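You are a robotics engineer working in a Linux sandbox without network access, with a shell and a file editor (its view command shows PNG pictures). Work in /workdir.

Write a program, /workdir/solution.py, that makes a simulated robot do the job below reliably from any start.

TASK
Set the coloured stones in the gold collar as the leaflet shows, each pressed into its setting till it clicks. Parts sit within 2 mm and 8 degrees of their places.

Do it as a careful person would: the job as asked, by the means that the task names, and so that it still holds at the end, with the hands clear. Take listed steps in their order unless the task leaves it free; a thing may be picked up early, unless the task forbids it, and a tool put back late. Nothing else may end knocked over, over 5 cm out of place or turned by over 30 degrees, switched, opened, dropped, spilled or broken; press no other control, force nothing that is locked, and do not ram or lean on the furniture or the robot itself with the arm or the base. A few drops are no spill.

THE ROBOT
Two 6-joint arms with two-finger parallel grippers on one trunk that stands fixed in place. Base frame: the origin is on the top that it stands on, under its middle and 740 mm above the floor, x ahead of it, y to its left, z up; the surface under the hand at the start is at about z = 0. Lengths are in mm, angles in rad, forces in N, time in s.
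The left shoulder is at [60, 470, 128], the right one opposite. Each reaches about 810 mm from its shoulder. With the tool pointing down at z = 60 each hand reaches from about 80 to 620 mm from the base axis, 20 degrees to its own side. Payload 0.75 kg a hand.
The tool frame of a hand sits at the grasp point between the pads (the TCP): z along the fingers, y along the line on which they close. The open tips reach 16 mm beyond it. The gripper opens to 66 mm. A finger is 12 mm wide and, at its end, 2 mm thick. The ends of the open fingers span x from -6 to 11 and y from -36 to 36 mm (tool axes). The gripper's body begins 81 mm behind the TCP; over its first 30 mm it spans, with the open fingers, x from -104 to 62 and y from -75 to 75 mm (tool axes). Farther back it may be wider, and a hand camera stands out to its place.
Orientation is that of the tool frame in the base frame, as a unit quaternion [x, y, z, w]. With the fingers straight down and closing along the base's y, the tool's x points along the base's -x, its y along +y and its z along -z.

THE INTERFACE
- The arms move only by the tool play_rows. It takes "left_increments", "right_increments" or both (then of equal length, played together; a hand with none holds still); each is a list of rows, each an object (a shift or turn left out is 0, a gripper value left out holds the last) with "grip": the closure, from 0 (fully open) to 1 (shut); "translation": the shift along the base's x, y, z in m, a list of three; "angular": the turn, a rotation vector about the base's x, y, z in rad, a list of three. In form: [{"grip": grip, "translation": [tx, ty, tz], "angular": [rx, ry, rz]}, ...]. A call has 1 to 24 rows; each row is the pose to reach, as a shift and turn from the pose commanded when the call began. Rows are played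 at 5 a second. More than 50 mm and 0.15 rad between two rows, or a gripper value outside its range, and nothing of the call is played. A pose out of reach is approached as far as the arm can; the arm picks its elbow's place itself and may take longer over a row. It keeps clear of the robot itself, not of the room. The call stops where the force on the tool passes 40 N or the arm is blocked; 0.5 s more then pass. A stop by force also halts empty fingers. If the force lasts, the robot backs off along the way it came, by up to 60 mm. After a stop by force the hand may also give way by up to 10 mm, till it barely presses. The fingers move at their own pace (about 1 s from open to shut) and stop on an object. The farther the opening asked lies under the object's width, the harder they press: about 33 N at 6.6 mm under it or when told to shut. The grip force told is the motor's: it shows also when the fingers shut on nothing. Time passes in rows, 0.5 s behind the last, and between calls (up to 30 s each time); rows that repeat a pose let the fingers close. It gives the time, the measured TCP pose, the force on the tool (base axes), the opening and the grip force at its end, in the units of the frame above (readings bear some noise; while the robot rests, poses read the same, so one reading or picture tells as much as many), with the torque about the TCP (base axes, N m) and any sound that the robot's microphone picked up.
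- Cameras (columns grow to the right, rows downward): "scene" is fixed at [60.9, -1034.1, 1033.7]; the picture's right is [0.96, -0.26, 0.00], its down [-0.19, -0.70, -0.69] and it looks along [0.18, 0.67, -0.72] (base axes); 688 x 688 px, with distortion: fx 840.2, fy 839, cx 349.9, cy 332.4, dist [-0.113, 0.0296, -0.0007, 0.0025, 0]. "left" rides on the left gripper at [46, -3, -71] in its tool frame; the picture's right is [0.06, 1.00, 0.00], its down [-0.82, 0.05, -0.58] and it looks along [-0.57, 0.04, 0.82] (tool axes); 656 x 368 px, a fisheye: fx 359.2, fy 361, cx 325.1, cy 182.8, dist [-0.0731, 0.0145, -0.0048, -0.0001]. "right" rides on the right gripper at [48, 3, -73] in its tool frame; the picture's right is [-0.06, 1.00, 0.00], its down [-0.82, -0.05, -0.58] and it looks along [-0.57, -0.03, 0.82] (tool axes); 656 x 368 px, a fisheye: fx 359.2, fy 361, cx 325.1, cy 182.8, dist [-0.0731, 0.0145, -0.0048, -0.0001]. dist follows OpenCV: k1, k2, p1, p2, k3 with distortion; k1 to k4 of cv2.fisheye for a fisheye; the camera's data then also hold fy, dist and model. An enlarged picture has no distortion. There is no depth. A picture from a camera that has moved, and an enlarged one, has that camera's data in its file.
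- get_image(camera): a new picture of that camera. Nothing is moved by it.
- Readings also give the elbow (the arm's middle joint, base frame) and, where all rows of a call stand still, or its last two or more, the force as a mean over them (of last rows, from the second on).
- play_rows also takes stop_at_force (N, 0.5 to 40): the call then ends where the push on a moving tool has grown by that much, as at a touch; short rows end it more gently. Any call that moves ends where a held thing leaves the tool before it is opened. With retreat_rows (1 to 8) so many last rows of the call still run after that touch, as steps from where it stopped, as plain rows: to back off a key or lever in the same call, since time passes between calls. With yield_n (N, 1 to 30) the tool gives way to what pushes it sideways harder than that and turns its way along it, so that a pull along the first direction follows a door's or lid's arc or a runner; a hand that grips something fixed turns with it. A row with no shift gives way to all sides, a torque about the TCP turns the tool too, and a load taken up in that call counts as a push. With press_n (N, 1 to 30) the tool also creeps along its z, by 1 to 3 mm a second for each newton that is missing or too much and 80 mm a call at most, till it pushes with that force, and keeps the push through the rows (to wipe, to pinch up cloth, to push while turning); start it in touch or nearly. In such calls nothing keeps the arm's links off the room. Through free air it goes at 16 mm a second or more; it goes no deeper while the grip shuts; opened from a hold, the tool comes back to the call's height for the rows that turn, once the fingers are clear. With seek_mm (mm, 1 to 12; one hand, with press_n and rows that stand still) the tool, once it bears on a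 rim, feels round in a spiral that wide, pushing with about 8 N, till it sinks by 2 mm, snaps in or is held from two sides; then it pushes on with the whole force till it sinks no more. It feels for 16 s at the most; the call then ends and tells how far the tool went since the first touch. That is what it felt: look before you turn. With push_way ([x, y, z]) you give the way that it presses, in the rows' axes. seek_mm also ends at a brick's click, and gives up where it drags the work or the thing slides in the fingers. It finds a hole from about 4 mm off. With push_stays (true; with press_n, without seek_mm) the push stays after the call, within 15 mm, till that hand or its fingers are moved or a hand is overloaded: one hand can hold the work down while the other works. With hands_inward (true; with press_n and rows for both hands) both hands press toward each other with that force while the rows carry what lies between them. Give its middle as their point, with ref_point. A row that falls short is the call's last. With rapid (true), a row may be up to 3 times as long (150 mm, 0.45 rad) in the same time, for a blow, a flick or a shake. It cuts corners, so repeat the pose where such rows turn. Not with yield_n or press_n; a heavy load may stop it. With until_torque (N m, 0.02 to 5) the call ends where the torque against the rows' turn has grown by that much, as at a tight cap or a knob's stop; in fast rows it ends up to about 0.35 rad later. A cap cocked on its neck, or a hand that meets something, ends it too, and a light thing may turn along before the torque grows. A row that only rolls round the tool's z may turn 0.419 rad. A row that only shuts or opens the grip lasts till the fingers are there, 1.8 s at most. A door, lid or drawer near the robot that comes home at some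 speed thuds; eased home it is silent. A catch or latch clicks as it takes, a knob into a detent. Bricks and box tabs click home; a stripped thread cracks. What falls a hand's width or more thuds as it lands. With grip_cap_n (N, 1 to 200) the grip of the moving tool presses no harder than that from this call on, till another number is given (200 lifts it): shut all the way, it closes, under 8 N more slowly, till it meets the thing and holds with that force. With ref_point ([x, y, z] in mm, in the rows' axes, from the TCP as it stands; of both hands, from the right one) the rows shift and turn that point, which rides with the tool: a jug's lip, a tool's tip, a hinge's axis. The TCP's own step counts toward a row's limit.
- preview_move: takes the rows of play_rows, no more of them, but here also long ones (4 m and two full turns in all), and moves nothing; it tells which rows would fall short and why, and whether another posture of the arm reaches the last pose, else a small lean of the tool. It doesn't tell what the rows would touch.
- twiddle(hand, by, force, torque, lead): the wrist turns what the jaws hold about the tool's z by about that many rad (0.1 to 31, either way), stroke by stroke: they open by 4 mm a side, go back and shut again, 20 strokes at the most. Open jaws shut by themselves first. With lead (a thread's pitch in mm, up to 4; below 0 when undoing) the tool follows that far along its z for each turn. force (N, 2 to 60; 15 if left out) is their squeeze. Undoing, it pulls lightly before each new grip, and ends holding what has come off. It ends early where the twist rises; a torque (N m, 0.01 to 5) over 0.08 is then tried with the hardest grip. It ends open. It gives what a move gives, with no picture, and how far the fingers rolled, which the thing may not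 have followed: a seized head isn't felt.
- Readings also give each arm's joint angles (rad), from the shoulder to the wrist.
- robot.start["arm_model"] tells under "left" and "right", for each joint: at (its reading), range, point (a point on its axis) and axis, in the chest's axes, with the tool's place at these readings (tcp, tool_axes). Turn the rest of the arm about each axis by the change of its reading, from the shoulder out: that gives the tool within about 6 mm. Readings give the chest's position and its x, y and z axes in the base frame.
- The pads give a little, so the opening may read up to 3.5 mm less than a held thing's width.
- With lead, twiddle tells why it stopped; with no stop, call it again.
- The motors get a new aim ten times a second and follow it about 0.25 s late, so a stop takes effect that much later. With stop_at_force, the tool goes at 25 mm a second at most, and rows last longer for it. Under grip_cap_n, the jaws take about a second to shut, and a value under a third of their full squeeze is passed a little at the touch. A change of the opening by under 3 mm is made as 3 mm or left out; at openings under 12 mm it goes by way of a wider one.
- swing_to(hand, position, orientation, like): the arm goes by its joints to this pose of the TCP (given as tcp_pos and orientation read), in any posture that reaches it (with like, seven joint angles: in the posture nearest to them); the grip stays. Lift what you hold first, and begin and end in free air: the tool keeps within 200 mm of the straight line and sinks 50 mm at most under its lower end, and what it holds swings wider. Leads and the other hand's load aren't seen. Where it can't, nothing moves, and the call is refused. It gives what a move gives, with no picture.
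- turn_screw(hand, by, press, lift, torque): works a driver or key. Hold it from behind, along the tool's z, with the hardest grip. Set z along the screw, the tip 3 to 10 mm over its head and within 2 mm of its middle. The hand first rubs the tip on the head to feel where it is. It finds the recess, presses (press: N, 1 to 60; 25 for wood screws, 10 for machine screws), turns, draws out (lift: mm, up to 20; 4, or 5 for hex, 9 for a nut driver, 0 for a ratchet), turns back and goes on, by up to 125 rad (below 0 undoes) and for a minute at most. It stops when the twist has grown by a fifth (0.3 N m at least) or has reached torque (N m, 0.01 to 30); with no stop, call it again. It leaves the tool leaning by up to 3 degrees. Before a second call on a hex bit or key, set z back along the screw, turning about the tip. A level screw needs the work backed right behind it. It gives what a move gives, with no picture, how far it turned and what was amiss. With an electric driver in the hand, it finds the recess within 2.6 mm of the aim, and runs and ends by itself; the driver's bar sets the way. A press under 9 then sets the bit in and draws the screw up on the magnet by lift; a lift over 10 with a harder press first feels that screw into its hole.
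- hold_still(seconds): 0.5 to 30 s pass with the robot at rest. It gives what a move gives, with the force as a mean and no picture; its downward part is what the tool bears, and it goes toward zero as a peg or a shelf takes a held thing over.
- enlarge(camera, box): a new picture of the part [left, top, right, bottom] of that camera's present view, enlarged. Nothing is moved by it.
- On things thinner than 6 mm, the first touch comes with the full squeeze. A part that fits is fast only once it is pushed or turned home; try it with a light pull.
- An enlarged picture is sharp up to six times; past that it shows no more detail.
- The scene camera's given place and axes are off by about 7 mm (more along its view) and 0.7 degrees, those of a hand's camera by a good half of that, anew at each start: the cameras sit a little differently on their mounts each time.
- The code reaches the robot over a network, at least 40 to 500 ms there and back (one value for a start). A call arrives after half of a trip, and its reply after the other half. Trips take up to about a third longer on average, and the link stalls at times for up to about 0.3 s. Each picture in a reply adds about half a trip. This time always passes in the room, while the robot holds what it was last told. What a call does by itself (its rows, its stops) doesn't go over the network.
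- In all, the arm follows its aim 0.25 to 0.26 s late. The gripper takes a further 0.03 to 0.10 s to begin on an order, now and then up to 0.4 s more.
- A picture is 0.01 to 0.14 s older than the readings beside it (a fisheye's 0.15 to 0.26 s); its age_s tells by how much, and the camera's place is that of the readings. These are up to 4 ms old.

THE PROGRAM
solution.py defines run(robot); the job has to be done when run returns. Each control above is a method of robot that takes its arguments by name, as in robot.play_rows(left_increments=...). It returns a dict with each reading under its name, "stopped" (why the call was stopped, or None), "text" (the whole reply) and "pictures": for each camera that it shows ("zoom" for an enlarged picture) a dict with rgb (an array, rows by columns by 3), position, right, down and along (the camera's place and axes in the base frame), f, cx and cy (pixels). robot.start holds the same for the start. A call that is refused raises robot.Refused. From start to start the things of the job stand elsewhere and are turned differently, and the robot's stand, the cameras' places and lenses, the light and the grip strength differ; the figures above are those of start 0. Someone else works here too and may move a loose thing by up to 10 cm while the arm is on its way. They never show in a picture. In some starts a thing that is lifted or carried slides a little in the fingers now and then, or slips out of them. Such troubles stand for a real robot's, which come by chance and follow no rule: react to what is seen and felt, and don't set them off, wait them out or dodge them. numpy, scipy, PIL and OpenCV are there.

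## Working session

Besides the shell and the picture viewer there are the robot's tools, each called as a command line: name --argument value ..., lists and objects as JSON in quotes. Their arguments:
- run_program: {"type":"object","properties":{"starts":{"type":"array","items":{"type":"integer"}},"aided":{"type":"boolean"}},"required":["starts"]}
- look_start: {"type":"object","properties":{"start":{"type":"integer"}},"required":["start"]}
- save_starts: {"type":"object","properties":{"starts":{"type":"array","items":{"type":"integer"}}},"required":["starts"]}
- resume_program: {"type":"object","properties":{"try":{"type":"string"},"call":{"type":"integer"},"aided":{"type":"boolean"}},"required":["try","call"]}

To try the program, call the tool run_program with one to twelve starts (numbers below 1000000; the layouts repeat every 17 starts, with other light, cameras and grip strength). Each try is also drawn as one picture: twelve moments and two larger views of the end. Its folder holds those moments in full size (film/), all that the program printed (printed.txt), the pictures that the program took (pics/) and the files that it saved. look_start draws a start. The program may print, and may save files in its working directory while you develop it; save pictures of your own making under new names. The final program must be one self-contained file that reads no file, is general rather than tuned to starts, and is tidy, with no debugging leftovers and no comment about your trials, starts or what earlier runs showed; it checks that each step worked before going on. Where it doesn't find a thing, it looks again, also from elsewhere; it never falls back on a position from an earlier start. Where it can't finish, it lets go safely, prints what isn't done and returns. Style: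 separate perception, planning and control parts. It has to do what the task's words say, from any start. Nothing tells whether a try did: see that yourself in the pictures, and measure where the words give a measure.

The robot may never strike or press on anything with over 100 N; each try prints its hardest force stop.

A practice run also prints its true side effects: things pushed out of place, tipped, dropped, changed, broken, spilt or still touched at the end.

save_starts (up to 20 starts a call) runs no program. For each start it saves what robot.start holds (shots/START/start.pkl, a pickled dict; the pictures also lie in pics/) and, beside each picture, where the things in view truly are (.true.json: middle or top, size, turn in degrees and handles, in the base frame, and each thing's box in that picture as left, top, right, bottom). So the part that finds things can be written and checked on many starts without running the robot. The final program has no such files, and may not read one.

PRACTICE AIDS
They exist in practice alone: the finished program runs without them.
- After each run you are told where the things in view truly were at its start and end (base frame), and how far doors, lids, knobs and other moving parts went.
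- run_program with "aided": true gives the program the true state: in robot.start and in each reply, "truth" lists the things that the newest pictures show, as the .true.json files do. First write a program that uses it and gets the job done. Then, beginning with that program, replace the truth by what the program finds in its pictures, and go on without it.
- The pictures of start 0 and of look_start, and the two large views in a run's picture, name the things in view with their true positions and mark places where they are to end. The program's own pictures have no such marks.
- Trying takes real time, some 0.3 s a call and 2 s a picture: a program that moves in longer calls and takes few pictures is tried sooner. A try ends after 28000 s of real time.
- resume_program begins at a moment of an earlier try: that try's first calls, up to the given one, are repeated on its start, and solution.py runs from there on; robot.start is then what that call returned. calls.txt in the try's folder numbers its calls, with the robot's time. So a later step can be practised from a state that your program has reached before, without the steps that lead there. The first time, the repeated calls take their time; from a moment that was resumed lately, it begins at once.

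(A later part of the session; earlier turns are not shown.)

```bash
cd /workdir; cat src/b_things.py src/d_planning.py
```

```text
# ---------------------------------------------------------------------------
# The things of the job
# ---------------------------------------------------------------------------

STONE_HEIGHT = 12.0
STONE_WALL = 7.9
STONE_CHAMFER = 0.9
BEZEL_HEIGHT = 4.0
NECK_RADIUS = 60.0
TRAY_FLOOR = 4.0
BOARD_TOP = 18.0
COLLAR_TOP = 21.0
BOARD_CORNERS = np.array([[-140.0, -125.0], [68.0, 125.0]])
BIB_MIDDLE = np.array([-85.0, 0.0, 0.0])


@dataclass(frozen=True)
class Shape:
    """A superellipse, long along its x; symmetry is the turn that maps it onto itself."""
    name: str
    half_length: float
    half_width: float
    power: float
    symmetry: float

    def outline(self, count, grow=0.0):
        angle = (np.arange(count) + 0.5) * 2 * np.pi / count
        c, s = np.cos(angle), np.sin(angle)
        radius = (np.abs(c / (self.half_length + grow)) ** self.power
                  + np.abs(s / (self.half_width + grow)) ** self.power) ** (-1 / self.power)
        return np.c_[radius * c, radius * s]

    @cached_property
    def body(self):
        """Points on a stone of this shape: a chamfered foot at z = 0, a straight wall and a dome."""
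        rings = [(self.outline(72, -STONE_CHAMFER), 0.0), (self.outline(72), STONE_CHAMFER)]
        rings += [(np.cos(angle) * self.outline(72), STONE_WALL + (STONE_HEIGHT - STONE_WALL) * np.sin(angle))
                  for angle in np.radians([0, 12, 25, 40, 55, 70, 85])]
        return np.vstack([np.c_[ring, np.full(72, z)] for ring, z in rings])


ROUND = Shape("round", 8.13, 8.13, 2.0, 0.0)
SQUARE = Shape("square", 7.95, 7.95, 4.6, np.pi / 2)
OVAL = Shape("oval", 12.65, 9.12, 2.0, np.pi)

# The leaflet's steps: colour, shape, distance from the neck's middle, angles from the bib's middle.
LEAFLET = (
    ("white", ROUND, 75.0, (-66, 66)),
    ("green", SQUARE, 75.0, (-44, 44)),
    ("yellow", ROUND, 75.0, (-22, 22)),
    ("red", SQUARE, 75.0, (0,)),
    ("blue", OVAL, 104.0, (-55, 55)),
    ("teal", OVAL, 104.0, (-33, 33)),
    ("red", OVAL, 104.0, (-11, 11)),
)


def collar_point(radius, angle):
    """The collar's frame: origin in the neck's middle at plate height, the bib toward -x."""
    return np.stack([-radius * np.cos(angle), radius * np.sin(angle), 0 * angle], axis=-1)


def collar_radius(angle):
    """Distance of the plate's outer edge from the neck's middle."""
    degrees = np.abs(np.degrees(angle))
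    scallops = 122 - 2 * np.cos(2 * np.pi * degrees / 22)
    taper = np.interp(degrees, [60, 66, 69, 72, 75, 78, 81, 90],
                      [121.7, 114.5, 109.46, 103.27, 96.7, 90.14, 83.94, 68])
    return np.where(degrees < 60, scallops, taper)


def floor_height(collar, place):
    """Height of what lies under a place: the collar's plate, its board or a tray."""
    local = transform(inverse(collar), [place[0], place[1], COLLAR_TOP])[:2]
    angle = np.arctan2(local[1], -local[0])
    if abs(angle) < np.pi / 2 and NECK_RADIUS < np.hypot(*local) < collar_radius(angle):
        return COLLAR_TOP
    on_board = ((BOARD_CORNERS[0] < local) & (local < BOARD_CORNERS[1])).all()
    return BOARD_TOP if on_board else TRAY_FLOOR


def lying_frame(middle, yaw, tilt):
    """The frame of a stone that has rolled by tilt about its long axis."""
    return pose(middle, rotation([0, 0, yaw]) @ rotation([tilt, 0, 0])) @ pose([0, 0, -STONE_HEIGHT / 2])


@dataclass(eq=False)
class Stone:
    colour: str
    shape: Shape
    frame: np.ndarray
    misfit: float = 0.0

    @property
    def place(self):
        return transform(self.frame, [0, 0, STONE_HEIGHT / 2])

    @property
    def bottom(self):
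        return transform(self.frame, self.shape.body)[:, 2].min()

    @property
    def upright(self):
        return self.frame[2, 2] > 0.6

    @property
    def kind(self):
        return self.colour, self.shape

    def at(self, frame):
        return Stone(self.colour, self.shape, frame)

    def frame_like(self, other):
        """Of the frames that describe this stone equally well, the one turned most like other."""
        between = inverse(self.frame) @ other
        turn = np.arctan2(between[1, 0] - between[0, 1], between[0, 0] + between[1, 1])
        if self.shape.symmetry:
            turn -= wrap(turn, self.shape.symmetry)
        return self.frame @ level_pose((0, 0, 0), turn)

    def width(self, grip=np.eye(4)):
        """Its extent along the line on which the fingers close."""
        return np.ptp(transform(inverse(grip) @ self.frame, self.shape.body)[:, 1])

    def __str__(self):
        return f"{self.colour} {self.shape.name} stone"


@dataclass(eq=False)
class Setting:
    colour: str
    shape: Shape
    radius: float
    angle: float
    filled: bool = False
    clicked: bool = False
    misses: int = 0

    @property
    def kind(self):
        return self.colour, self.shape

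    @property
    def local(self):
        """The seated stone's frame in the collar's frame."""
        return level_pose(collar_point(self.radius, np.float64(self.angle)), -self.angle)

    def __str__(self):
        return f"{self.colour} {self.shape.name} stone at {np.degrees(self.angle):+.0f} degrees"
# ---------------------------------------------------------------------------
# Planning
# ---------------------------------------------------------------------------

GRIP_HEIGHT = 5.0
CARRY_HEIGHT = COLLAR_TOP + STONE_HEIGHT + 9
PASSING_LEAN = 0.2
LEANS = (-0.6, 0.75)
HAND_CORNERS = np.array([[-113.0, -75.0], [80.0, 75.0]])
HAND_HEIGHT = 97.0
MAST_RADIUS = 45.0
NUDGES = ((0, 0), (0, 0), (0, 0), (0.7, 0), (-0.7, 0), (0, 0.7), (0, -0.7))


@dataclass
class Grasp:
    """Where the grip frame goes, the stone's frame in it, and how wide the fingers open."""
    grip: np.ndarray
    hold: np.ndarray
    opening: float


def crowding(collar, grip):
    """How far the hand's body would reach toward the robot's mast or the leaflet behind the board."""
    body = grip @ pose([0, 0, -HAND_HEIGHT])
    mast = transform(inverse(body), [0, 0, body[2, 3]])[:2]
    gap = np.linalg.norm(mast - np.clip(mast, *HAND_CORNERS))
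    corners = [[x, y, 0] for x in HAND_CORNERS[:, 0] for y in HAND_CORNERS[:, 1]]
    behind = (transform(inverse(collar) @ body, corners) @ [1, 0, -0.2]).max() - BOARD_CORNERS[1, 0]
    return max(MAST_RADIUS + 25 - gap, 0) + max(behind - 50, 0)


def cheapest(arm, collar, options):
    """Of (cost, grip frame) options the reachable frame with the least cost and crowding, or None."""
    ranked = sorted(options, key=lambda option: option[0] + crowding(collar, option[1]))
    return next((grip for _, grip in ranked if arm.reaches(grip)), None)


def plan_parking(arm):
    return down_pose([arm.shoulder[0] + 240, arm.shoulder[1], 190], 0.0)


def plan_lookout(arm):
    """A grip frame from which the hand's camera looks across the middle of the bench."""
    return down_pose([arm.shoulder[0] + 220, 0.55 * arm.shoulder[1], 230], -np.sign(arm.shoulder[1]) * np.pi / 2)


def plan_view(arm, collar, target, height, yaw):
    """A grip frame this far above target from which the camera sees it, best along yaw."""
    options = []
    for turn in np.radians(np.arange(-180, 180, 15)):
        for slant in np.radians([16, 24, 32, 40, 47, 53]):
            place = target[:2] + (40 - (height + 89) * np.tan(slant)) * heading(yaw + turn)
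            if distance(place, arm.shoulder) < arm.REACH:
                cost = 30 * abs(turn) + 150 * abs(slant - 0.55)
                options.append((cost, down_pose([*place, target[2] + height], yaw + turn)))
    return cheapest(arm, collar, options)


def plain_grips(stone, best_yaw, lean):
    """Grip frames all round a stone, with their costs: those along its own axes are best."""
    any_yaw = stone.upright and not stone.shape.symmetry
    first = best_yaw if any_yaw else np.arctan2(stone.frame[1, 0], stone.frame[0, 0])
    depth = pose([0, 0, STONE_HEIGHT / 2 - GRIP_HEIGHT])
    return [(0 if any_yaw or step % 6 == 0 else 60, down_pose(stone.place, first + step * np.pi / 12, lean) @ depth)
            for step in range(24)]


def righting_grips(stone):
    """Leaning grip frames, with their costs, on a fallen stone: leaning the other way turns its dome upward."""
    across = np.cross(stone.frame[:3, 0], [0, 0, 1])
    to_dome = np.arctan2(*np.copysign(1, across @ stone.frame[:3, 2]) * across[1::-1])
    options = []
    for yaw, most in zip((to_dome, to_dome + np.pi), LEANS):
        for lean, cost in ((most, -150), (most / 2, -100)):
            place = [*(stone.place[:2] + 3 * lean * heading(yaw)), stone.bottom + GRIP_HEIGHT + 5 * abs(lean)]
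            options.append((cost, down_pose(place, yaw, lean)))
    return options


def plan_grasp(arm, collar, stone, obstacles, best_yaw, lean):
    """A grasp that is clear of obstacles; by the stone's narrow sides where the arm can."""
    def room(grip):
        local = transform(inverse(level_pose(stone.place, yaw_of(grip))), obstacles)
        return np.abs(local[np.abs(local[:, 0]) < 8, 1]).min(initial=40) - stone.width(grip) / 2

    def drawbacks(grip):
        wide = max(stone.width(grip) - 2 * stone.shape.half_width, 0)
        tight = 6 * max(11 - room(grip), 0) + 20 * max(4 - room(grip), 0)
        return tight + 6 * wide + 4 * abs(wrap(yaw_of(grip) - best_yaw))

    options = plain_grips(stone, best_yaw, lean)
    if not stone.upright and floor_height(collar, stone.place) == BOARD_TOP:
        options += righting_grips(stone)
    grip = cheapest(arm, collar, [(cost + drawbacks(grip), grip) for cost, grip in options])
    if grip is None:
        raise Setback(f"the {stone} is out of the {arm.side} arm's reach")
    hold = inverse(grip) @ stone.frame_like(grip @ pose(axes=DOWN))
    return Grasp(grip, hold, stone.width(grip) + np.clip(2 * (room(grip) - 4), 6, 11))


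def plan_rest(arm, collar, taken):
    """A frame for the held stone, as upright as the hand can lean, on a board's corner that both arms reach."""
    side, held = -np.sign(collar[1, 3]), arm.load.frame
    lean = np.clip(np.arctan2(-held[0, 2], -held[2, 2]), *LEANS)
    options = []
    for rank, (x, y) in enumerate(((-112, 102), (-124, 76), (-86, 110))):
        spot = transform(collar, [x, side * y, BOARD_TOP - COLLAR_TOP])
        gap = min([distance(place, spot) for place in taken], default=100)
        for turn in np.radians(np.arange(-180, 180, 20)):
            grip = down_pose((0, 0, 0), yaw_of(arm.grip) + turn, lean)
            lying = arm.load.at(grip @ held)
            grip = pose(spot - [*lying.place[:2], lying.bottom]) @ grip
            stretch = distance(backed(grip, 180)[:3, 3], arm.shoulder) - (arm.REACH - 50)
            options.append((20 * rank + 10 * max(32 - gap, 0) + 4 * abs(turn) + max(stretch, 0), grip))
    grip = cheapest(arm, collar, options)
    if grip is None:
        raise Setback(f"the {arm.side} arm reaches no free place on the board")
    return grip @ held


def search_places(collar):
    """Where to look for stones: beside the board, then all over the bench."""
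    beside = [(-60, -260), (-60, 260)]
    elsewhere = [(x, y) for y in (-240, 240, -70, 70, -390, 390) for x in (-140, 50)]
    return [transform(collar, [x, y, TRAY_FLOOR - COLLAR_TOP]) for x, y in beside + elsewhere]
```

```bash
cd /workdir; cat > tmp/m1.py <<'E'
import cv2,sys,numpy as np
d=sys.argv[1];ims=[]
for n in sys.argv[2:]:
    im=cv2.imread(f'{d}/pics/{n}.png')
    if 'zoom' not in n: im=im[60:340,190:470]
    im=cv2.resize(im,(420,420),interpolation=cv2.INTER_CUBIC);cv2.putText(im,n,(4,16),0,0.5,(0,255,255),1);ims.append(im)
while len(ims)%3: ims.append(np.zeros_like(ims[0]))
cv2.imwrite('tmp/m1.png',np.vstack([np.hstack(ims[i:i+3]) for i in range(0,len(ims),3)]))
E
python3 tmp/m1.py runs/031_start1004 476_zoom 485_zoom 488_right 493_right 502_right 506_right 544_right 553_zoom 554_zoom
```

```text
(no output)
```

View /workdir/tmp/m1.png

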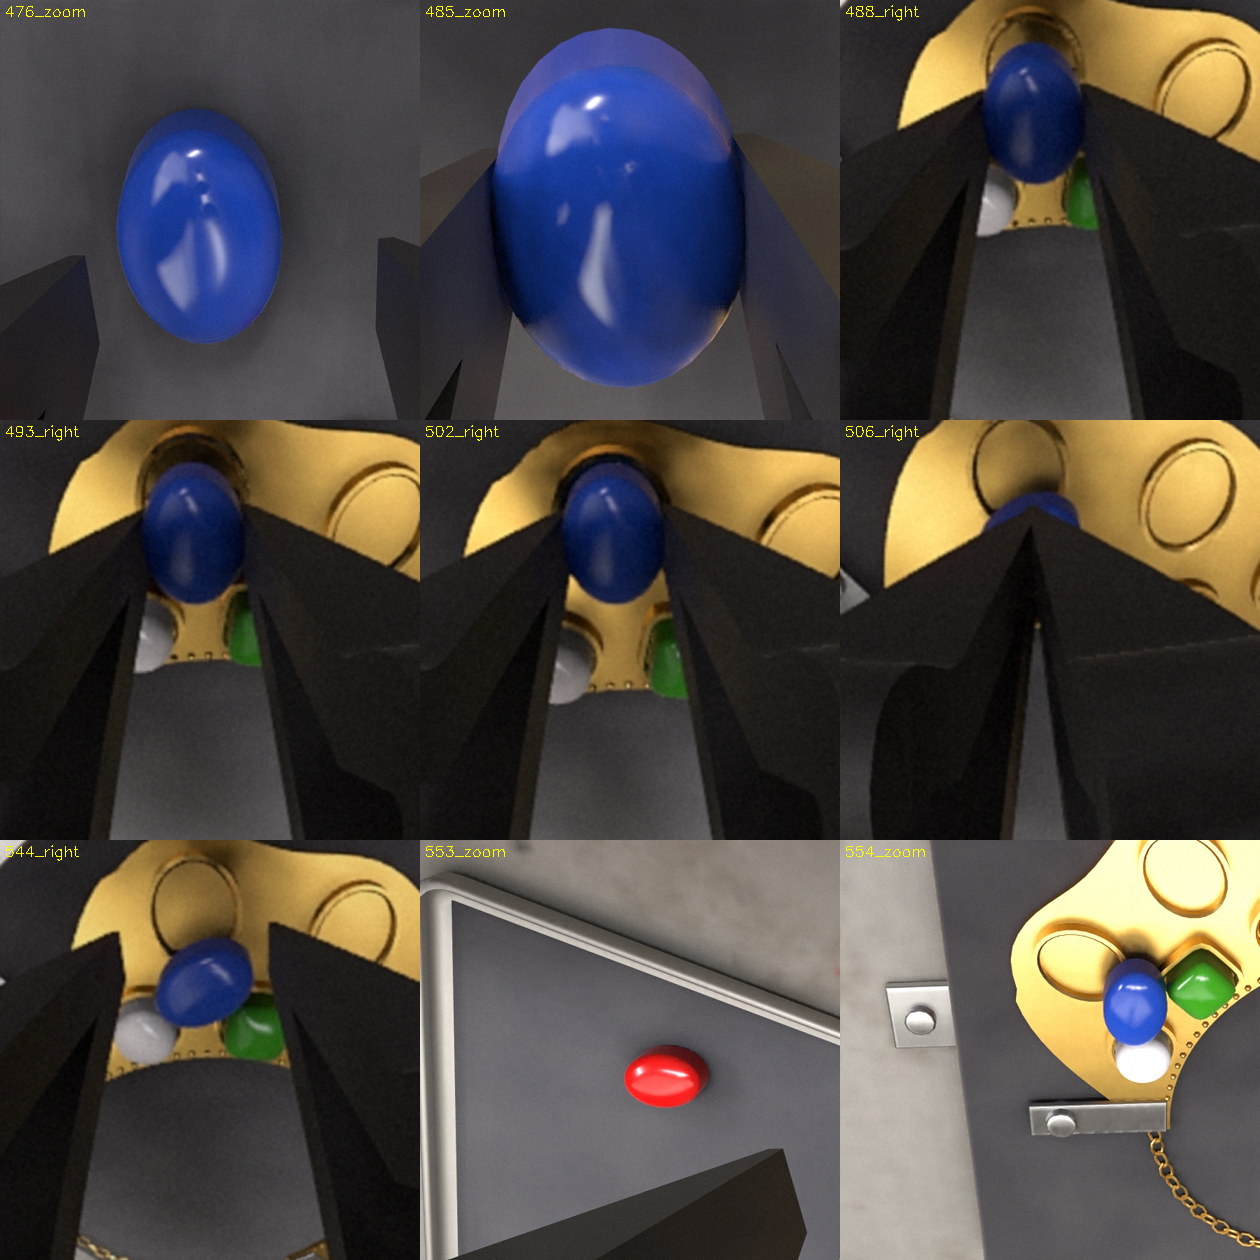

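```bash
cd /workdir; cat src/c_perception.py
```

```text
# ---------------------------------------------------------------------------
# Perception
# ---------------------------------------------------------------------------

class View:
    """A picture with its lens. given is the camera's pose as the robot tells it."""

    def __init__(self, picture):
        self.rgb = np.asarray(picture["rgb"])[..., :3].astype(np.float32)
        axes = np.array([picture["right"], picture["down"], picture["along"]]).T
        self.given = pose(picture["position"], orthonormal(axes))
        self.camera = self.given
        self.focal = np.array([picture["f"], picture.get("fy", picture["f"])], float)
        self.centre = np.array([picture["cx"], picture["cy"]], float) - 0.5
        self.size = np.array(self.rgb.shape[1::-1])
        self.model = picture.get("model")
        self.dist = np.asarray(picture.get("dist", []), float)

    def project(self, points):
        """Pixels of points that are given in the camera's frame."""
        flat = points[..., :2] / np.maximum(points[..., 2:], 1e-3)
        if self.model == "fisheye":
            radius = np.linalg.norm(flat, axis=-1, keepdims=True) + 1e-12
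            angle = np.arctan(radius)
            bend = 1 + sum(k * angle ** (2 * i + 2) for i, k in enumerate(self.dist[:4]))
            flat = flat * angle * bend / radius
        elif self.dist.any():
            k1, k2, p1, p2, k3 = self.dist
            x, y = flat[..., 0], flat[..., 1]
            r2 = np.minimum(x * x + y * y, 1.5)
            bend = 1 + k1 * r2 + k2 * r2 ** 2 + k3 * r2 ** 3
            flat = np.stack([x * bend + 2 * p1 * x * y + p2 * (r2 + 2 * x * x),
                             y * bend + p1 * (r2 + 2 * y * y) + 2 * p2 * x * y], axis=-1)
        return flat * self.focal + self.centre

    def pixels(self, points):
        """Pixels of points that are given in the base frame."""
        return self.project(transform(inverse(self.camera), points))

    def shows(self, pixels, margin=3):
        return ((pixels > margin) & (pixels < self.size - 1 - margin)).all(axis=-1)

    def box_around(self, points):
        """A square part of the picture that holds these points, as far as it can."""
        pixels = self.pixels(points)
        low, high = pixels.min(axis=0), pixels.max(axis=0)
        side = int(np.clip((high - low).max(), self.size[0] / 6, self.size.min()))
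        corner = np.clip((low + high - side) / 2, 0, self.size - side).astype(int)
        return [int(value) for value in (*corner, *(corner + side))]

    def from_above(self, middle, half_size, height, step):
        """The plane at this height as a map (rows along x, columns along y), and its points."""
        span = np.arange(-half_size, half_size + step / 2, step)
        x, y = np.meshgrid(middle[0] + span, middle[1] + span, indexing="ij")
        points = np.stack([x, y, np.full_like(x, height)], axis=-1)
        pixels = np.clip(self.pixels(points), -10, 5000).astype(np.float32)
        return cv2.remap(self.rgb, pixels[..., 0], pixels[..., 1], cv2.INTER_LINEAR), points


def smooth(image, sigma=0.8):
    return cv2.GaussianBlur(np.ascontiguousarray(image, np.float32), (0, 0), sigma)


def sample(image, pixels):
    return map_coordinates(image, [pixels[..., 1], pixels[..., 0]], order=1, mode="nearest")


def image_normals(view, to_camera, points, tangents, outward):
    """Unit normals, in the picture, of edges with these tangents."""
    pixels = view.project(transform(to_camera, points))
    along = unit(view.project(transform(to_camera, points + 0.1 * tangents)) - pixels)
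    normals = np.c_[-along[:, 1], along[:, 0]]
    beside = view.project(transform(to_camera, points + 0.1 * outward)) - pixels
    return normals * np.sign((beside * normals).sum(axis=1, keepdims=True))


def falling_edges(image, pixels, normals, width, least):
    """Where the image falls most steeply along each normal, and whether that is a clear edge."""
    offsets = np.arange(-width - 1, width + 1.01, 0.5)
    profiles = sample(image, pixels[:, None] + normals[:, None] * offsets[None, :, None])
    slope = -2 * np.gradient(profiles, axis=1)
    peak = np.clip(slope.argmax(axis=1), 1, len(offsets) - 2)
    before, at, after = (slope[np.arange(len(peak)), peak + i] for i in (-1, 0, 1))
    offset = offsets[peak] + 0.25 * (before - after) / np.minimum(before - 2 * at + after, -1e-6)
    clear = (at > least) & (np.abs(offset) < width)
    return pixels + normals * np.where(clear, offset, 0)[:, None], clear


@dataclass
class Fit:
    """A fitted frame, with the number and share of edge points that match and their misfit (0 to 1)."""
    frame: np.ndarray
    matched: int
    share: float
    misfit: float


def fit_frame(view, start, spread, measure, widths, expected=None, pivot=(0, 0, 0)):
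    """Fit a thing's frame to its edges in a picture.

    measure(to_camera, width) gives points on the thing's edges, their normals in the picture, the
    pixels at which the edges were found and which of them are clear. spread tells how far the
    frame may lie from expected: shifts of the pivot and turns about it, in base axes.
    """
    frame = start
    expected = start if expected is None else expected
    to_view = inverse(view.camera)
    at_pivot = pose(pivot)
    prior = np.diag(np.asarray(spread, float) ** -2.0)
    for width in widths:
        points, normals, found, clear = measure(to_view @ frame, width)
        total = len(points)
        points, normals, found = points[clear], normals[clear], found[clear]
        scale = max(width / 5, 0.5)
        for _ in range(5):
            placed = transform(frame, points)
            seen = transform(to_view, placed)
            error = ((view.project(seen) - found) * normals).sum(axis=1)
            gain = normals * view.focal / seen[:, 2:]
            by_shift = np.c_[gain, -(gain * seen[:, :2]).sum(axis=1) / seen[:, 2]] @ to_view[:3, :3]
            jacobian = np.c_[by_shift, np.cross(placed - transform(frame, pivot), by_shift)]
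            weight = 1 / (1 + (error / scale) ** 2) ** 2 / (2 * scale) ** 2
            information = jacobian.T @ (jacobian * weight[:, None]) + prior
            pull = prior @ difference(expected @ at_pivot, frame @ at_pivot)
            step = np.linalg.solve(information, pull - jacobian.T @ (weight * error))
            frame = shifted(frame @ at_pivot, step) @ inverse(at_pivot)
    closeness = 1 - np.abs(error) / max(1.0, widths[-1] / 2.5)
    matched = int((closeness > 0).sum())
    return Fit(frame, matched, matched / max(total, 1), 1 - closeness.clip(0).sum() / max(total, 1))


# --- Fingers (the grip frame has the tool's axes and lies midway between the fingers' ends) ---

TIP_IN_TOOL = np.array([9.0, 0.0, 16.0])


def finger_corners(opening, side, length):
    """Corners of a finger's outline as its hand's camera sees it, from the back round the end."""
    near = np.array([5.05, side * (opening + 0.25) / 2, 0])
    outer, far = near + [0, side * 1.45, 0], near - [10.1, 0, 0]
    return np.array([outer + length * np.array([0.203, side * 0.416, -1]), outer, near, far,
                     far + length * np.array([-0.173, 0, -1])])


def finger_mask(view, grip, opening):
    """The pixels that the fingers cover, with a margin."""
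    mask = np.zeros(view.rgb.shape[:2], np.uint8)
    to_camera = inverse(view.camera) @ grip
    for side in (-1, 1):
        corners = finger_corners(opening, side, 60)
        closing = [corners[-1] + [0, side * 150, 0], corners[0] + [0, side * 150, 0]]
        outline = view.project(transform(to_camera, np.vstack([corners, closing])))
        cv2.fillPoly(mask, [np.clip(outline, -20000, 20000).astype(np.int32)], 1)
    size = 2 * int(0.008 * view.focal[0]) + 3
    return cv2.dilate(mask, np.ones((size, size), np.uint8))


def fit_fingers(view, grip, opening):
    """Find the grip frame near grip by the dark fingers' outlines."""
    points, tangents = [], []
    for side in (-1, 1):
        corners = finger_corners(opening, side, 22)
        for a, b, count in zip(corners, corners[1:], (24, 2, 16, 24)):
            points.append(a + (b - a) * np.linspace(0, 1, count + 2)[1:-1, None])
            tangents.append(np.tile(side * unit(b - a), (count, 1)))
    points, tangents = np.vstack(points), np.vstack(tangents)
    darkness = -np.log(smooth(view.rgb.max(axis=2)) + 30)

    def outline(to_camera):
        pixels = view.project(transform(to_camera, points))
        along = unit(view.project(transform(to_camera, points + 0.1 * tangents)) - pixels)
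        return pixels, np.c_[-along[:, 1], along[:, 0]]

    def measure(to_camera, width):
        pixels, normals = outline(to_camera)
        found, clear = falling_edges(darkness, pixels, normals, width, 0.04)
        return points, normals, found, clear & view.shows(pixels)

    pixels, normals = outline(inverse(view.camera) @ grip)
    reach = np.arange(-0.14, 0.14, 0.005) * view.focal[0]
    shifts = np.stack(np.meshgrid(reach, reach), axis=-1).reshape(-1, 1, 2)
    contrast = (sample(darkness, pixels + shifts - 8 * normals)
                - sample(darkness, pixels + shifts + 8 * normals))
    shift = shifts[np.clip(contrast, -0.3, 0.3).mean(axis=1).argmax(), 0]
    depth = (inverse(view.camera) @ grip)[2, 3]
    start = pose(view.camera[:3, :3] @ np.r_[shift * depth / view.focal, 0]) @ grip
    return fit_frame(view, start, [6, 6, 6, 0.003, 0.003, 0.007], measure, (20, 12, 6, 3, 3), grip)


# --- Collar ---

def goldness(rgb):
    red, green, blue = np.moveaxis(rgb, -1, 0)
    return np.clip(7 * ((np.minimum(red, 1.35 * green) - blue) / (rgb.sum(axis=-1) + 40) - 0.08), 0, 1)


def find_collar(view, middle, reach, yaws, glare=0.0):
    """The collar's rough frame, by matching its shape on a map of the view, and the match (0 to 1).

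    glare is how much washed-out pixels count as gold.
    """
    step, half = 2.0, 140.0
    top, points = view.from_above(middle, reach + half, COLLAR_TOP, step)
    gold = np.maximum(goldness(top), glare * np.clip((top[..., 0] - 185) / 40, 0, 1)).astype(np.float32)
    span = np.arange(-half, half + 1, step)
    x, y = np.meshgrid(span, span, indexing="ij")
    radius = np.hypot(x, y)
    best = (-1.0, None)
    for yaw in yaws:
        angle = wrap(np.arctan2(y, -x) + yaw)
        edge = collar_radius(angle)
        plate = (np.abs(angle) < 1.45) & (radius > NECK_RADIUS) & (radius < edge)
        border = (np.abs(angle) < 1.45) & (radius > NECK_RADIUS - 25) & (radius < edge + 14) & ~plate
        template = (plate / plate.sum() - border / border.sum()).astype(np.float32)
        _, score, _, (column, row) = cv2.minMaxLoc(cv2.matchTemplate(gold, template, cv2.TM_CCORR))
        if score > best[0]:
            best = (score, level_pose(points[row + len(span) // 2, column + len(span) // 2], yaw))
    return best[1], best[0]


def plate_edges():
    """Points, tangents and outward directions along the plate's outer and inner edge."""
    half = np.r_[np.arange(0.3, 59, 0.6), np.arange(67, 80, 0.5)]
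    outer, inner = np.radians(np.r_[-half, half]), np.radians(np.arange(-80, 80.1, 1.2))
    rim, neck = collar_point(collar_radius(outer), outer), collar_point(NECK_RADIUS, inner)
    ahead = np.vstack([collar_point(collar_radius(outer + 1e-3), outer + 1e-3),
                       collar_point(NECK_RADIUS, inner + 1e-3)])
    points = np.vstack([rim, neck])
    return points, unit(ahead - points), unit(np.vstack([rim, -neck]))


def bezel_edges(settings):
    """Points, tangents and inward directions along the top of the bezels' chamfers."""
    parts = [(np.zeros((0, 3)),) * 3]
    for setting in settings:
        ring = setting.shape.outline(36, 0.9)
        points = transform(setting.local, np.c_[ring, np.full(len(ring), BEZEL_HEIGHT)])
        parts.append((points, unit(np.roll(points, 1, axis=0) - np.roll(points, -1, axis=0)),
                      unit(points.mean(axis=0) - points)))
    return [np.vstack(part) for part in zip(*parts)]


def cover_stones(mask, view, frames_and_shapes):
    """Add to a mask the pixels that these stones cover, with a margin."""
    for frame, shape in frames_and_shapes:
        grown = (shape.body - [0, 0, 6]) * 1.2 + [0, 0, 6]
        pixels = np.clip(view.pixels(transform(frame, grown)), -20000, 20000)
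        cv2.fillConvexPoly(mask, cv2.convexHull(pixels.astype(np.int32)), 1)


def fit_collar(view, start, spread, widths, hidden, empty_settings, pivot, expected=None):
    """Fit the collar's frame to the plate's outline and, once close, to the empty bezels."""
    plate = smooth(2 * view.rgb[..., 0] - view.rgb[..., 2], 0.7)
    shade = smooth(np.log(view.rgb[..., 1] + 10), 0.6)
    outline, bezels = plate_edges(), bezel_edges(empty_settings)

    def measure(to_camera, width):
        groups = [(outline, plate, 7.0, 0.45)] + [(bezels, shade, 0.04, 0.0)] * (width <= 4)
        parts = []
        for (points, tangents, outward), image, least, bloom in groups:
            normals = image_normals(view, to_camera, points, tangents, outward)
            pixels = view.project(transform(to_camera, points))
            usable = view.shows(pixels) & (sample(hidden, pixels) == 0)
            pixels, normals = pixels[usable], normals[usable]
            found, clear = falling_edges(image, pixels, normals, width, least)
            clear &= sample(hidden, found) == 0
            parts.append((points[usable], normals, found - bloom * normals, clear))
        return [np.concatenate(part) for part in zip(*parts)]

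    return fit_frame(view, start, spread, measure, widths, expected, pivot)


# --- Stones ---

HUES = {"red": (0, 16), "yellow": (54, 19), "green": (112, 32), "teal": (178, 20), "blue": (226, 22)}
TINTS = {"red": (1, -0.8, -0.2), "yellow": (0.5, 0.5, -1), "green": (-0.8, 1, -0.2),
         "teal": (-1, 0.5, 0.5), "blue": (-0.7, -0.3, 1), "white": (0.1, 0.1, 0.8)}

# The outline of a held stone makes it seem this much farther from the camera, and higher, than it is.
HELD_BIAS = np.array([0.4, 0.0, 0.35])

# Ways in which a stone may lie: its tilt, give or take how much, and the handicap on its misfit.
STANDING = (0.0, 0.004, 0.0)
LEANING = (0.45, 0.2, 0.08)
OVERTURNED = ((np.pi / 2, 0.06, 0.03), (2.55, 0.1, 0.08), (np.pi, 0.004, 0.065))


def hue_saturation_value(rgb):
    return np.moveaxis(cv2.cvtColor(smooth(rgb) / 255, cv2.COLOR_RGB2HSV), -1, 0)


def has_hue(hue, colour):
    middle, spread = HUES[colour]
    return np.abs(wrap(hue - middle, 360)) < spread


def disc(size):
    return cv2.getStructuringElement(cv2.MORPH_ELLIPSE, (size, size))


def colour_masks(rgb):
    """Each colour with its pixels, without and with the glare on it; white at several levels of brightness."""
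    hue, saturation, value = hue_saturation_value(rgb)
    for colour in HUES:
        deep = has_hue(hue, colour) & (saturation > 0.45) & (value > 0.12)
        pale = (has_hue(hue, colour) & (saturation > 0.28) & (value > 0.12)) | (value > 0.9)
        yield colour, pale & (cv2.dilate(deep.astype(np.uint8), disc(31)) > 0)
        yield colour, deep
        yield colour, deep & (saturation > 0.75)
    for level in np.geomspace(0.13, 0.92, 14):
        yield "white", (saturation < 0.25) & (value > level)


def stone_blobs(mask):
    """Middles of the stone-sized, rounded patches on a map with 1 mm to the pixel."""
    mask = cv2.morphologyEx(mask.astype(np.uint8), cv2.MORPH_CLOSE, disc(3))
    for contour in cv2.findContours(mask, cv2.RETR_CCOMP, cv2.CHAIN_APPROX_SIMPLE)[0]:
        if cv2.contourArea(contour) < 150:
            cv2.drawContours(mask, [contour], -1, 1, -1)
    mask = cv2.morphologyEx(mask, cv2.MORPH_OPEN, disc(5))
    for contour in cv2.findContours(mask, cv2.RETR_LIST, cv2.CHAIN_APPROX_SIMPLE)[0]:
        hull = cv2.moments(cv2.convexHull(contour))
        area, radius = cv2.contourArea(contour), cv2.minEnclosingCircle(contour)[1]
        if 100 < hull["m00"] < 750 and area > 0.8 * hull["m00"] and area > 1.3 * radius ** 2:
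            column, row = hull["m10"] / hull["m00"], hull["m01"] / hull["m00"]
            if mask[round(row), round(column)]:
                yield np.array([row, column])


def silhouette(view, to_camera, shape, count=64):
    """Evenly spaced points on a stone's outline in a picture, their pixels and outward normals."""
    pixels = view.project(transform(to_camera, shape.body))
    hull = cv2.convexHull(pixels.astype(np.float32), returnPoints=False)[:, 0]
    hull = np.r_[hull, hull[0]]
    length = np.r_[0, np.cumsum(np.linalg.norm(np.diff(pixels[hull], axis=0), axis=1))]
    stations = np.arange(count) * length[-1] / count
    points = np.stack([np.interp(stations, length, axis) for axis in shape.body[hull].T], axis=1)
    pixels = view.project(transform(to_camera, points))
    along = unit(np.roll(pixels, 1, axis=0) - np.roll(pixels, -1, axis=0))
    normals = np.c_[-along[:, 1], along[:, 0]]
    return points, pixels, normals * np.sign(((pixels - pixels.mean(axis=0)) * normals).sum())


def tint_image(view, colour):
    return smooth(view.rgb @ np.array(TINTS[colour], np.float32), max(0.8, view.focal[0] / 1500))


def fit_stone(view, tint, shape, start, spread, search, hidden, expected=None):
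    """Fit a stone's frame to its outline, which is sought up to search mm from that of start.

    The wall may be far darker than the dome, so the outermost edge is sought in a flattened image.
    """
    per_mm = view.focal[0] / (inverse(view.camera) @ start)[2, 3]
    widths = [max(mm * per_mm, 4.0) for mm in (search, search / 2, search / 4, 0.35, 0.3)]
    _, pixels, normals = silhouette(view, inverse(view.camera) @ start, shape)
    level = np.median(sample(tint, (pixels + pixels.mean(axis=0)) / 2))
    ground = np.median(sample(tint, pixels + 3.5 * per_mm * normals))
    contrast = max(level - ground, 25)
    flattened = np.minimum(tint, ground + 0.15 * contrast)

    def measure(to_camera, width):
        points, pixels, normals = silhouette(view, to_camera, shape)
        usable = view.shows(pixels) & (sample(hidden, pixels) == 0)
        points, pixels, normals = points[usable], pixels[usable], normals[usable]
        outermost, clear = falling_edges(flattened, pixels + normals, normals, width, 0.012 * contrast)
        found, sharp = falling_edges(tint, outermost - normals, normals, 2.5, 0.012 * contrast)
        return points, normals, np.where(sharp[:, None], found, outermost), clear

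    return fit_frame(view, start, spread, measure, widths, expected, (0, 0, STONE_HEIGHT / 2))


def fit_held_stone(view, stone, hidden):
    """The frame of a stone that may have slid or turned in the fingers, or None if it does not show."""
    tint, spread = tint_image(view, stone.colour), [2, 2, 2, 0.004, 0.004, 0.1]
    turns = (0, -0.2, 0.2, -0.4, 0.4) if stone.shape.symmetry else (0,)
    fits = [fit_stone(view, tint, stone.shape, stone.frame @ level_pose((shift, 0, 0), turn), spread, 2.5, hidden)
            for shift in (0, -3, 3) for turn in turns]
    fit = max(fits, key=lambda fit: fit.matched)
    return fit.frame @ pose(-HELD_BIAS) if fit.share >= 0.5 and fit.matched >= 16 else None


def stone_patches(view, collar, middle, half_size):
    """Colour and place of each patch near middle that could be a stone."""
    top, points = view.from_above(middle, half_size, floor_height(collar, middle) + STONE_HEIGHT / 2, 1.0)
    eye, unseen, patches = view.camera[:3, 3], ~view.shows(view.pixels(points), 1), []
    for colour, mask in colour_masks(top):
        for blob in stone_blobs(mask | unseen):
            ray = points[0, 0] + [*blob, 0] - eye
            for floor in (COLLAR_TOP, BOARD_TOP, TRAY_FLOOR):
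                place = eye + ray * (floor + STONE_HEIGHT / 2 - eye[2]) / ray[2]
                if floor_height(collar, place) >= floor:
                    break
            if all(name != colour or distance(place, other) > 2.5 for name, other in patches):
                patches.append((colour, place))
    return patches


def spotted(view, frame, shape, hidden):
    """Whether there are dark spots on the dome, as on a painted look-alike."""
    rings = np.vstack([scale * shape.outline(48) for scale in np.linspace(0.15, 0.65, 7)])
    pixels = view.pixels(transform(frame, np.c_[rings, np.full(len(rings), STONE_HEIGHT - 1)]))
    values = sample(view.rgb.max(axis=2), pixels[sample(hidden, pixels) == 0])
    return not len(values) or np.mean(values < 0.6 * np.median(values)) > 0.05


def colour_within(view, frame, shape, hidden):
    """The colour inside a stone's outline, told from the part that glare has washed out least."""
    outline = silhouette(view, inverse(view.camera) @ frame, shape)[1]
    middle = outline.mean(axis=0)
    pixels = np.vstack([middle + scale * (outline - middle) for scale in (0.3, 0.5, 0.65, 0.8, 0.88)])
    pixels = pixels[view.shows(pixels) & (sample(hidden, pixels) == 0)].round().astype(int)
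    if not len(pixels):
        return None
    hue, saturation, _ = hue_saturation_value(view.rgb)[:, pixels[:, 1], pixels[:, 0]]
    if np.percentile(saturation, 80) < 0.22:
        return "white"
    deepest = hue[saturation >= max(np.percentile(saturation, 60), 0.45)]
    votes = {colour: has_hue(deepest, colour).sum() for colour in HUES}
    return next((colour for colour, count in votes.items() if count > 0.2 * len(pixels)), None)


def match_stone(view, colour, place, hidden, way, least):
    """The stone of this colour that shows at place, lying this way, or None."""
    tilt, give, handicap = way
    tint, ray = tint_image(view, colour), place - view.camera[:3, 3]
    doubt = 0.04 * np.linalg.norm(ray)
    spread = [doubt, doubt, doubt, give, give, 0.4]
    fits = []
    for above, search in ((0, 2.5), (-2, 1.2), (0.5, 1.2), (3, 1.2)):
        middle = place + ray * above / ray[2] - [0, 0, above]
        fits += [(fit_stone(view, tint, shape, lying_frame(middle, yaw, tilt), spread, search, hidden), shape)
                 for name, shape, _, _ in LEAFLET if name == colour
                 for yaw in np.arange(0, 6 if 0 < tilt < np.pi else shape.symmetry + 0.01, 0.53)]
        fit, shape = max(fits, key=lambda pair: pair[0].matched - pair[0].misfit)
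        if fit.share > 0.9:
            break
    if fit.share < least or fit.matched < 48 * least or colour_within(view, fit.frame, shape, hidden) != colour:
        return None
    return Stone(colour, shape, fit.frame, fit.misfit + handicap)


def recognise(view, colour, place, hidden, ways, least=0.65):
    """The stone of this colour at place, lying in one of these ways; None if under least of its outline fits."""
    stones = [stone for way in ways if (stone := match_stone(view, colour, place, hidden, way, least))]
    stone = min(stones, key=lambda stone: stone.misfit, default=None)
    if stone is None or (stone.upright and spotted(view, stone.frame, stone.shape, hidden)):
        return None
    return stone


def obstacles_around(view, stone, hidden):
    """Points near a stone where something stands out from the floor."""
    own = hidden.copy()
    cover_stones(own, view, [(stone.frame, stone.shape)])
    top, points = view.from_above(stone.place, 30, stone.place[2], 1.0)
    pixels = view.pixels(points)
    usable = view.shows(pixels) & (sample(own, pixels) == 0)
    floor = np.median(top[usable], axis=0)
    stands_out = ((top > 1.5 * floor + 12) | (top < 0.55 * floor - 30)).any(axis=2) & usable
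    return points[cv2.morphologyEx(stands_out.astype(np.uint8), cv2.MORPH_OPEN, np.ones((2, 2))) > 0]
```

```bash
cd /workdir; cat src/a_geometry.py src/0_head.py; cat off.py; cat build.sh; cat edit.py; ls shots | head -30 | tr '\n' ' '; nproc
```

```text
# ---------------------------------------------------------------------------
# Geometry (mm, rad; poses are 4 x 4 matrices)
# ---------------------------------------------------------------------------

DOWN = np.diag([-1.0, 1.0, -1.0])


def rotation(vector):
    return cv2.Rodrigues(np.asarray(vector, float).reshape(3))[0]


def rotation_vector(matrix):
    return Rotation.from_matrix(matrix).as_rotvec()


def orthonormal(matrix):
    u, _, vt = np.linalg.svd(np.asarray(matrix, float))
    return u @ vt


def pose(position=(0, 0, 0), axes=None):
    result = np.eye(4)
    result[:3, 3] = position
    if axes is not None:
        result[:3, :3] = axes
    return result


def level_pose(position, yaw):
    return pose(position, rotation([0, 0, yaw]))


def down_pose(position, yaw, lean=0.0):
    """Fingers down. At yaw 0 the hand's camera looks along the base's x; lean points them that way."""
    return pose(position, rotation([0, 0, yaw]) @ DOWN @ rotation([0, -lean, 0]))


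def step_pose(step):
    return pose(step[:3], rotation(step[3:]))


def raised(frame, height):
    return pose([0, 0, height]) @ frame


def backed(frame, height):
    """The frame drawn back along its z till it is that much higher."""
    return frame @ pose([0, 0, height / frame[2, 2]])


def inverse(frame):
    return pose(-frame[:3, :3].T @ frame[:3, 3], frame[:3, :3].T)


def transform(frame, points):
    return np.asarray(points, float) @ frame[:3, :3].T + frame[:3, 3]


def difference(goal, frame):
    """Shift and turn, in base axes, that take frame to goal."""
    return np.r_[goal[:3, 3] - frame[:3, 3], rotation_vector(goal[:3, :3] @ frame[:3, :3].T)]


def shifted(frame, step):
    return pose(frame[:3, 3] + step[:3], rotation(step[3:]) @ frame[:3, :3])


def yaw_of(frame):
    return np.arctan2(-frame[0, 1], frame[1, 1])


def wrap(angle, period=2 * np.pi):
    return (angle + period / 2) % period - period / 2


def unit(vectors):
    return vectors / (np.linalg.norm(vectors, axis=-1, keepdims=True) + 1e-12)


def heading(angle):
    return np.array([np.cos(angle), np.sin(angle)])


def distance(a, b):
    """Distance between two points, seen from above."""
    return float(np.hypot(a[0] - b[0], a[1] - b[1]))


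def around(place, radius):
    """Six points on a ball round a place."""
    return np.asarray(place) + radius * np.vstack([np.eye(3), -np.eye(3)])
"""Set the coloured stones in the gold collar, in the leaflet's order."""

from contextlib import contextmanager
from copy import copy
from dataclasses import dataclass
from functools import cached_property

import cv2
import numpy as np
from scipy.ndimage import map_coordinates
from scipy.optimize import least_squares
from scipy.spatial.transform import Rotation
exec(open('/workdir/solution.py').read())
import pickle,time,glob,sys
from PIL import Image
np.set_printoptions(suppress=True,linewidth=200,precision=2)
SH={x.name:x for x in(ROUND,SQUARE,OVAL)}
def load(run): return pickle.load(open(glob.glob(f'/workdir/runs/{run}*')[0]+'/log.pkl','rb'))
def V(l):
    p=dict(l['pic']);p['rgb']=cv2.imdecode(p['rgb'],1);v=View(p);v.camera=l['camera'];return v
def hid(v,l): return finger_mask(v,l['grip'],l['opening'])
def overlay(v,frame,shape,tint=None,size=330,crop=True):
    tc=inverse(v.camera)@frame;pts,px,n=silhouette(v,tc,shape);im=v.rgb.clip(0,255).astype(np.uint8).copy()
    c=px.mean(0);r=max(np.abs(px-c).max()*1.4,20);k=size/(2*r)
    im=cv2.warpAffine(im,np.array([[k,0,size/2-k*c[0]],[0,k,size/2-k*c[1]]]),(size,size),flags=cv2.INTER_CUBIC)
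    res=np.zeros(len(px))
    if tint is not None:
        fo,cl=falling_edges(tint,px,n,max(2.5,.5*v.focal[0]/tc[2,3]),.5);res=((fo-px)*n).sum(1)
    for a,b,e in zip(px,n,res):
        a=(a-c)*k+size/2;cv2.line(im,tuple(a.round().astype(int)),tuple((a+b*e*k*8).round().astype(int)),(255,255,0),1)
    return im
def save(ims,cols=4):
    ims=ims+[ims[0]*0]*(-len(ims)%cols);Image.fromarray(np.vstack([np.hstack(ims[i:i+cols]) for i in range(0,len(ims),cols)])).save('/workdir/tmp/m.png')
def load(run): return pickle.load(open([g for g in sorted(glob.glob(f'/workdir/runs/{run}*'),key=len)][0]+'/log.pkl','rb'))
def world_shift(L):
    """estimated world minus true world, from seated stones at the end"""
    T=[t for t in L[-1]['truth'] if t['name'].endswith('stone') and t['centre'][2]==27]
    S=[Setting(c,sh,r,np.radians(a)) for c,sh,r,an in LEAFLET for a in an];d=[]
    for l in L[::-1][:30]:
      for t in l['truth']:
        if t['name'].endswith('stone') and t['centre'][2]==27:
            c=[(l['collar']@s.local)[:3,3]+[0,0,6]-t['centre'] for s in S if t['name']==f'{s.colour} {s.shape.name} stone']
            d.append(min(c,key=np.linalg.norm))
    return np.median(d,axis=0)
def _on_plane(self,pixel,height):
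    ray=self.camera[:3,:3]@np.r_[(pixel-self.centre)/self.focal,1];return self.camera[:3,3]+ray*(height-self.camera[2,3])/min(ray[2],-1e-3)
View.on_plane=_on_plane
#!/bin/bash
# usage: build.sh [extra dev files]
cd /workdir; out=""
for f in src/*.py "$@"; do out="$out$(cat $f)"$'\n\n\n'; done
printf '%s\n' "$(printf '%s' "$out")" > solution.py
def edit(p,*pairs):
    s=open(p).read()
    for a,b in pairs:
        assert s.count(a)==1,(p,a,s.count(a));s=s.replace(a,b)
    open(p,'w').write(s)
def between(p,a,b,new):
    s=open(p).read();i=s.index(a);j=s.index(b,i) if b else len(s);open(p,'w').write(s[:i]+new+s[j:])
0 1 10 11 12 13 14 15 16 2 3 4 5 6 7 8 9 2
```

save_starts --starts '[1004]'

```text
shots/1004: start.pkl, pics/000_scene.true.json, pics/000_right.true.json, pics/000_left.true.json
```

```bash
cd /workdir; ls runs/031_start1004/pics | grep png | sort -n | sed -n 1,90p | tr '\n' ' '; cat runs/031_start1004/pics/485_zoom.json
```

```text
000_left.png 000_right.png 000_scene.png 003_scene.png 007_right.png 010_right.png 015_right.png 023_right.png 024_zoom.png 028_zoom.png 031_zoom.png 045_zoom.png 047_right.png 052_right.png 058_right.png 063_right.png 079_zoom.png 082_zoom.png 095_zoom.png 097_right.png 103_right.png 116_right.png 120_right.png 141_left.png 145_left.png 148_left.png 156_left.png 157_zoom.png 160_zoom.png 163_zoom.png 185_zoom.png 188_zoom.png 206_zoom.png 209_right.png 211_right.png 214_right.png 218_right.png 234_zoom.png 237_zoom.png 261_zoom.png 264_zoom.png 275_zoom.png 277_right.png 283_right.png 298_right.png 302_right.png 317_zoom.png 320_zoom.png 328_zoom.png 330_right.png 335_right.png 339_right.png 343_right.png 356_right.png 358_zoom.png 361_right.png 362_zoom.png 363_zoom.png 364_zoom.png 368_left.png 369_zoom.png 372_left.png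 373_zoom.png 374_zoom.png 378_zoom.png 381_zoom.png 398_zoom.png 401_zoom.png 415_zoom.png 418_right.png 420_right.png 423_right.png 427_right.png 438_zoom.png 441_zoom.png 448_zoom.png 450_right.png 456_right.png 458_right.png 462_right.png 473_zoom.png 476_zoom.png 485_zoom.png 488_right.png 493_right.png 502_right.png 506_right.png 544_right.png 552_right.png 553_zoom.png {"position": [259.0, -133.4, 134.6], "right": [-0.7522, 0.6579, 0.036], "down": [0.544, 0.5894, 0.5972], "along": [0.3716, 0.4687, -0.8013], "f": 2073.9, "cx": 343.6, "cy": 600.2, "age_s": 0.201}
```

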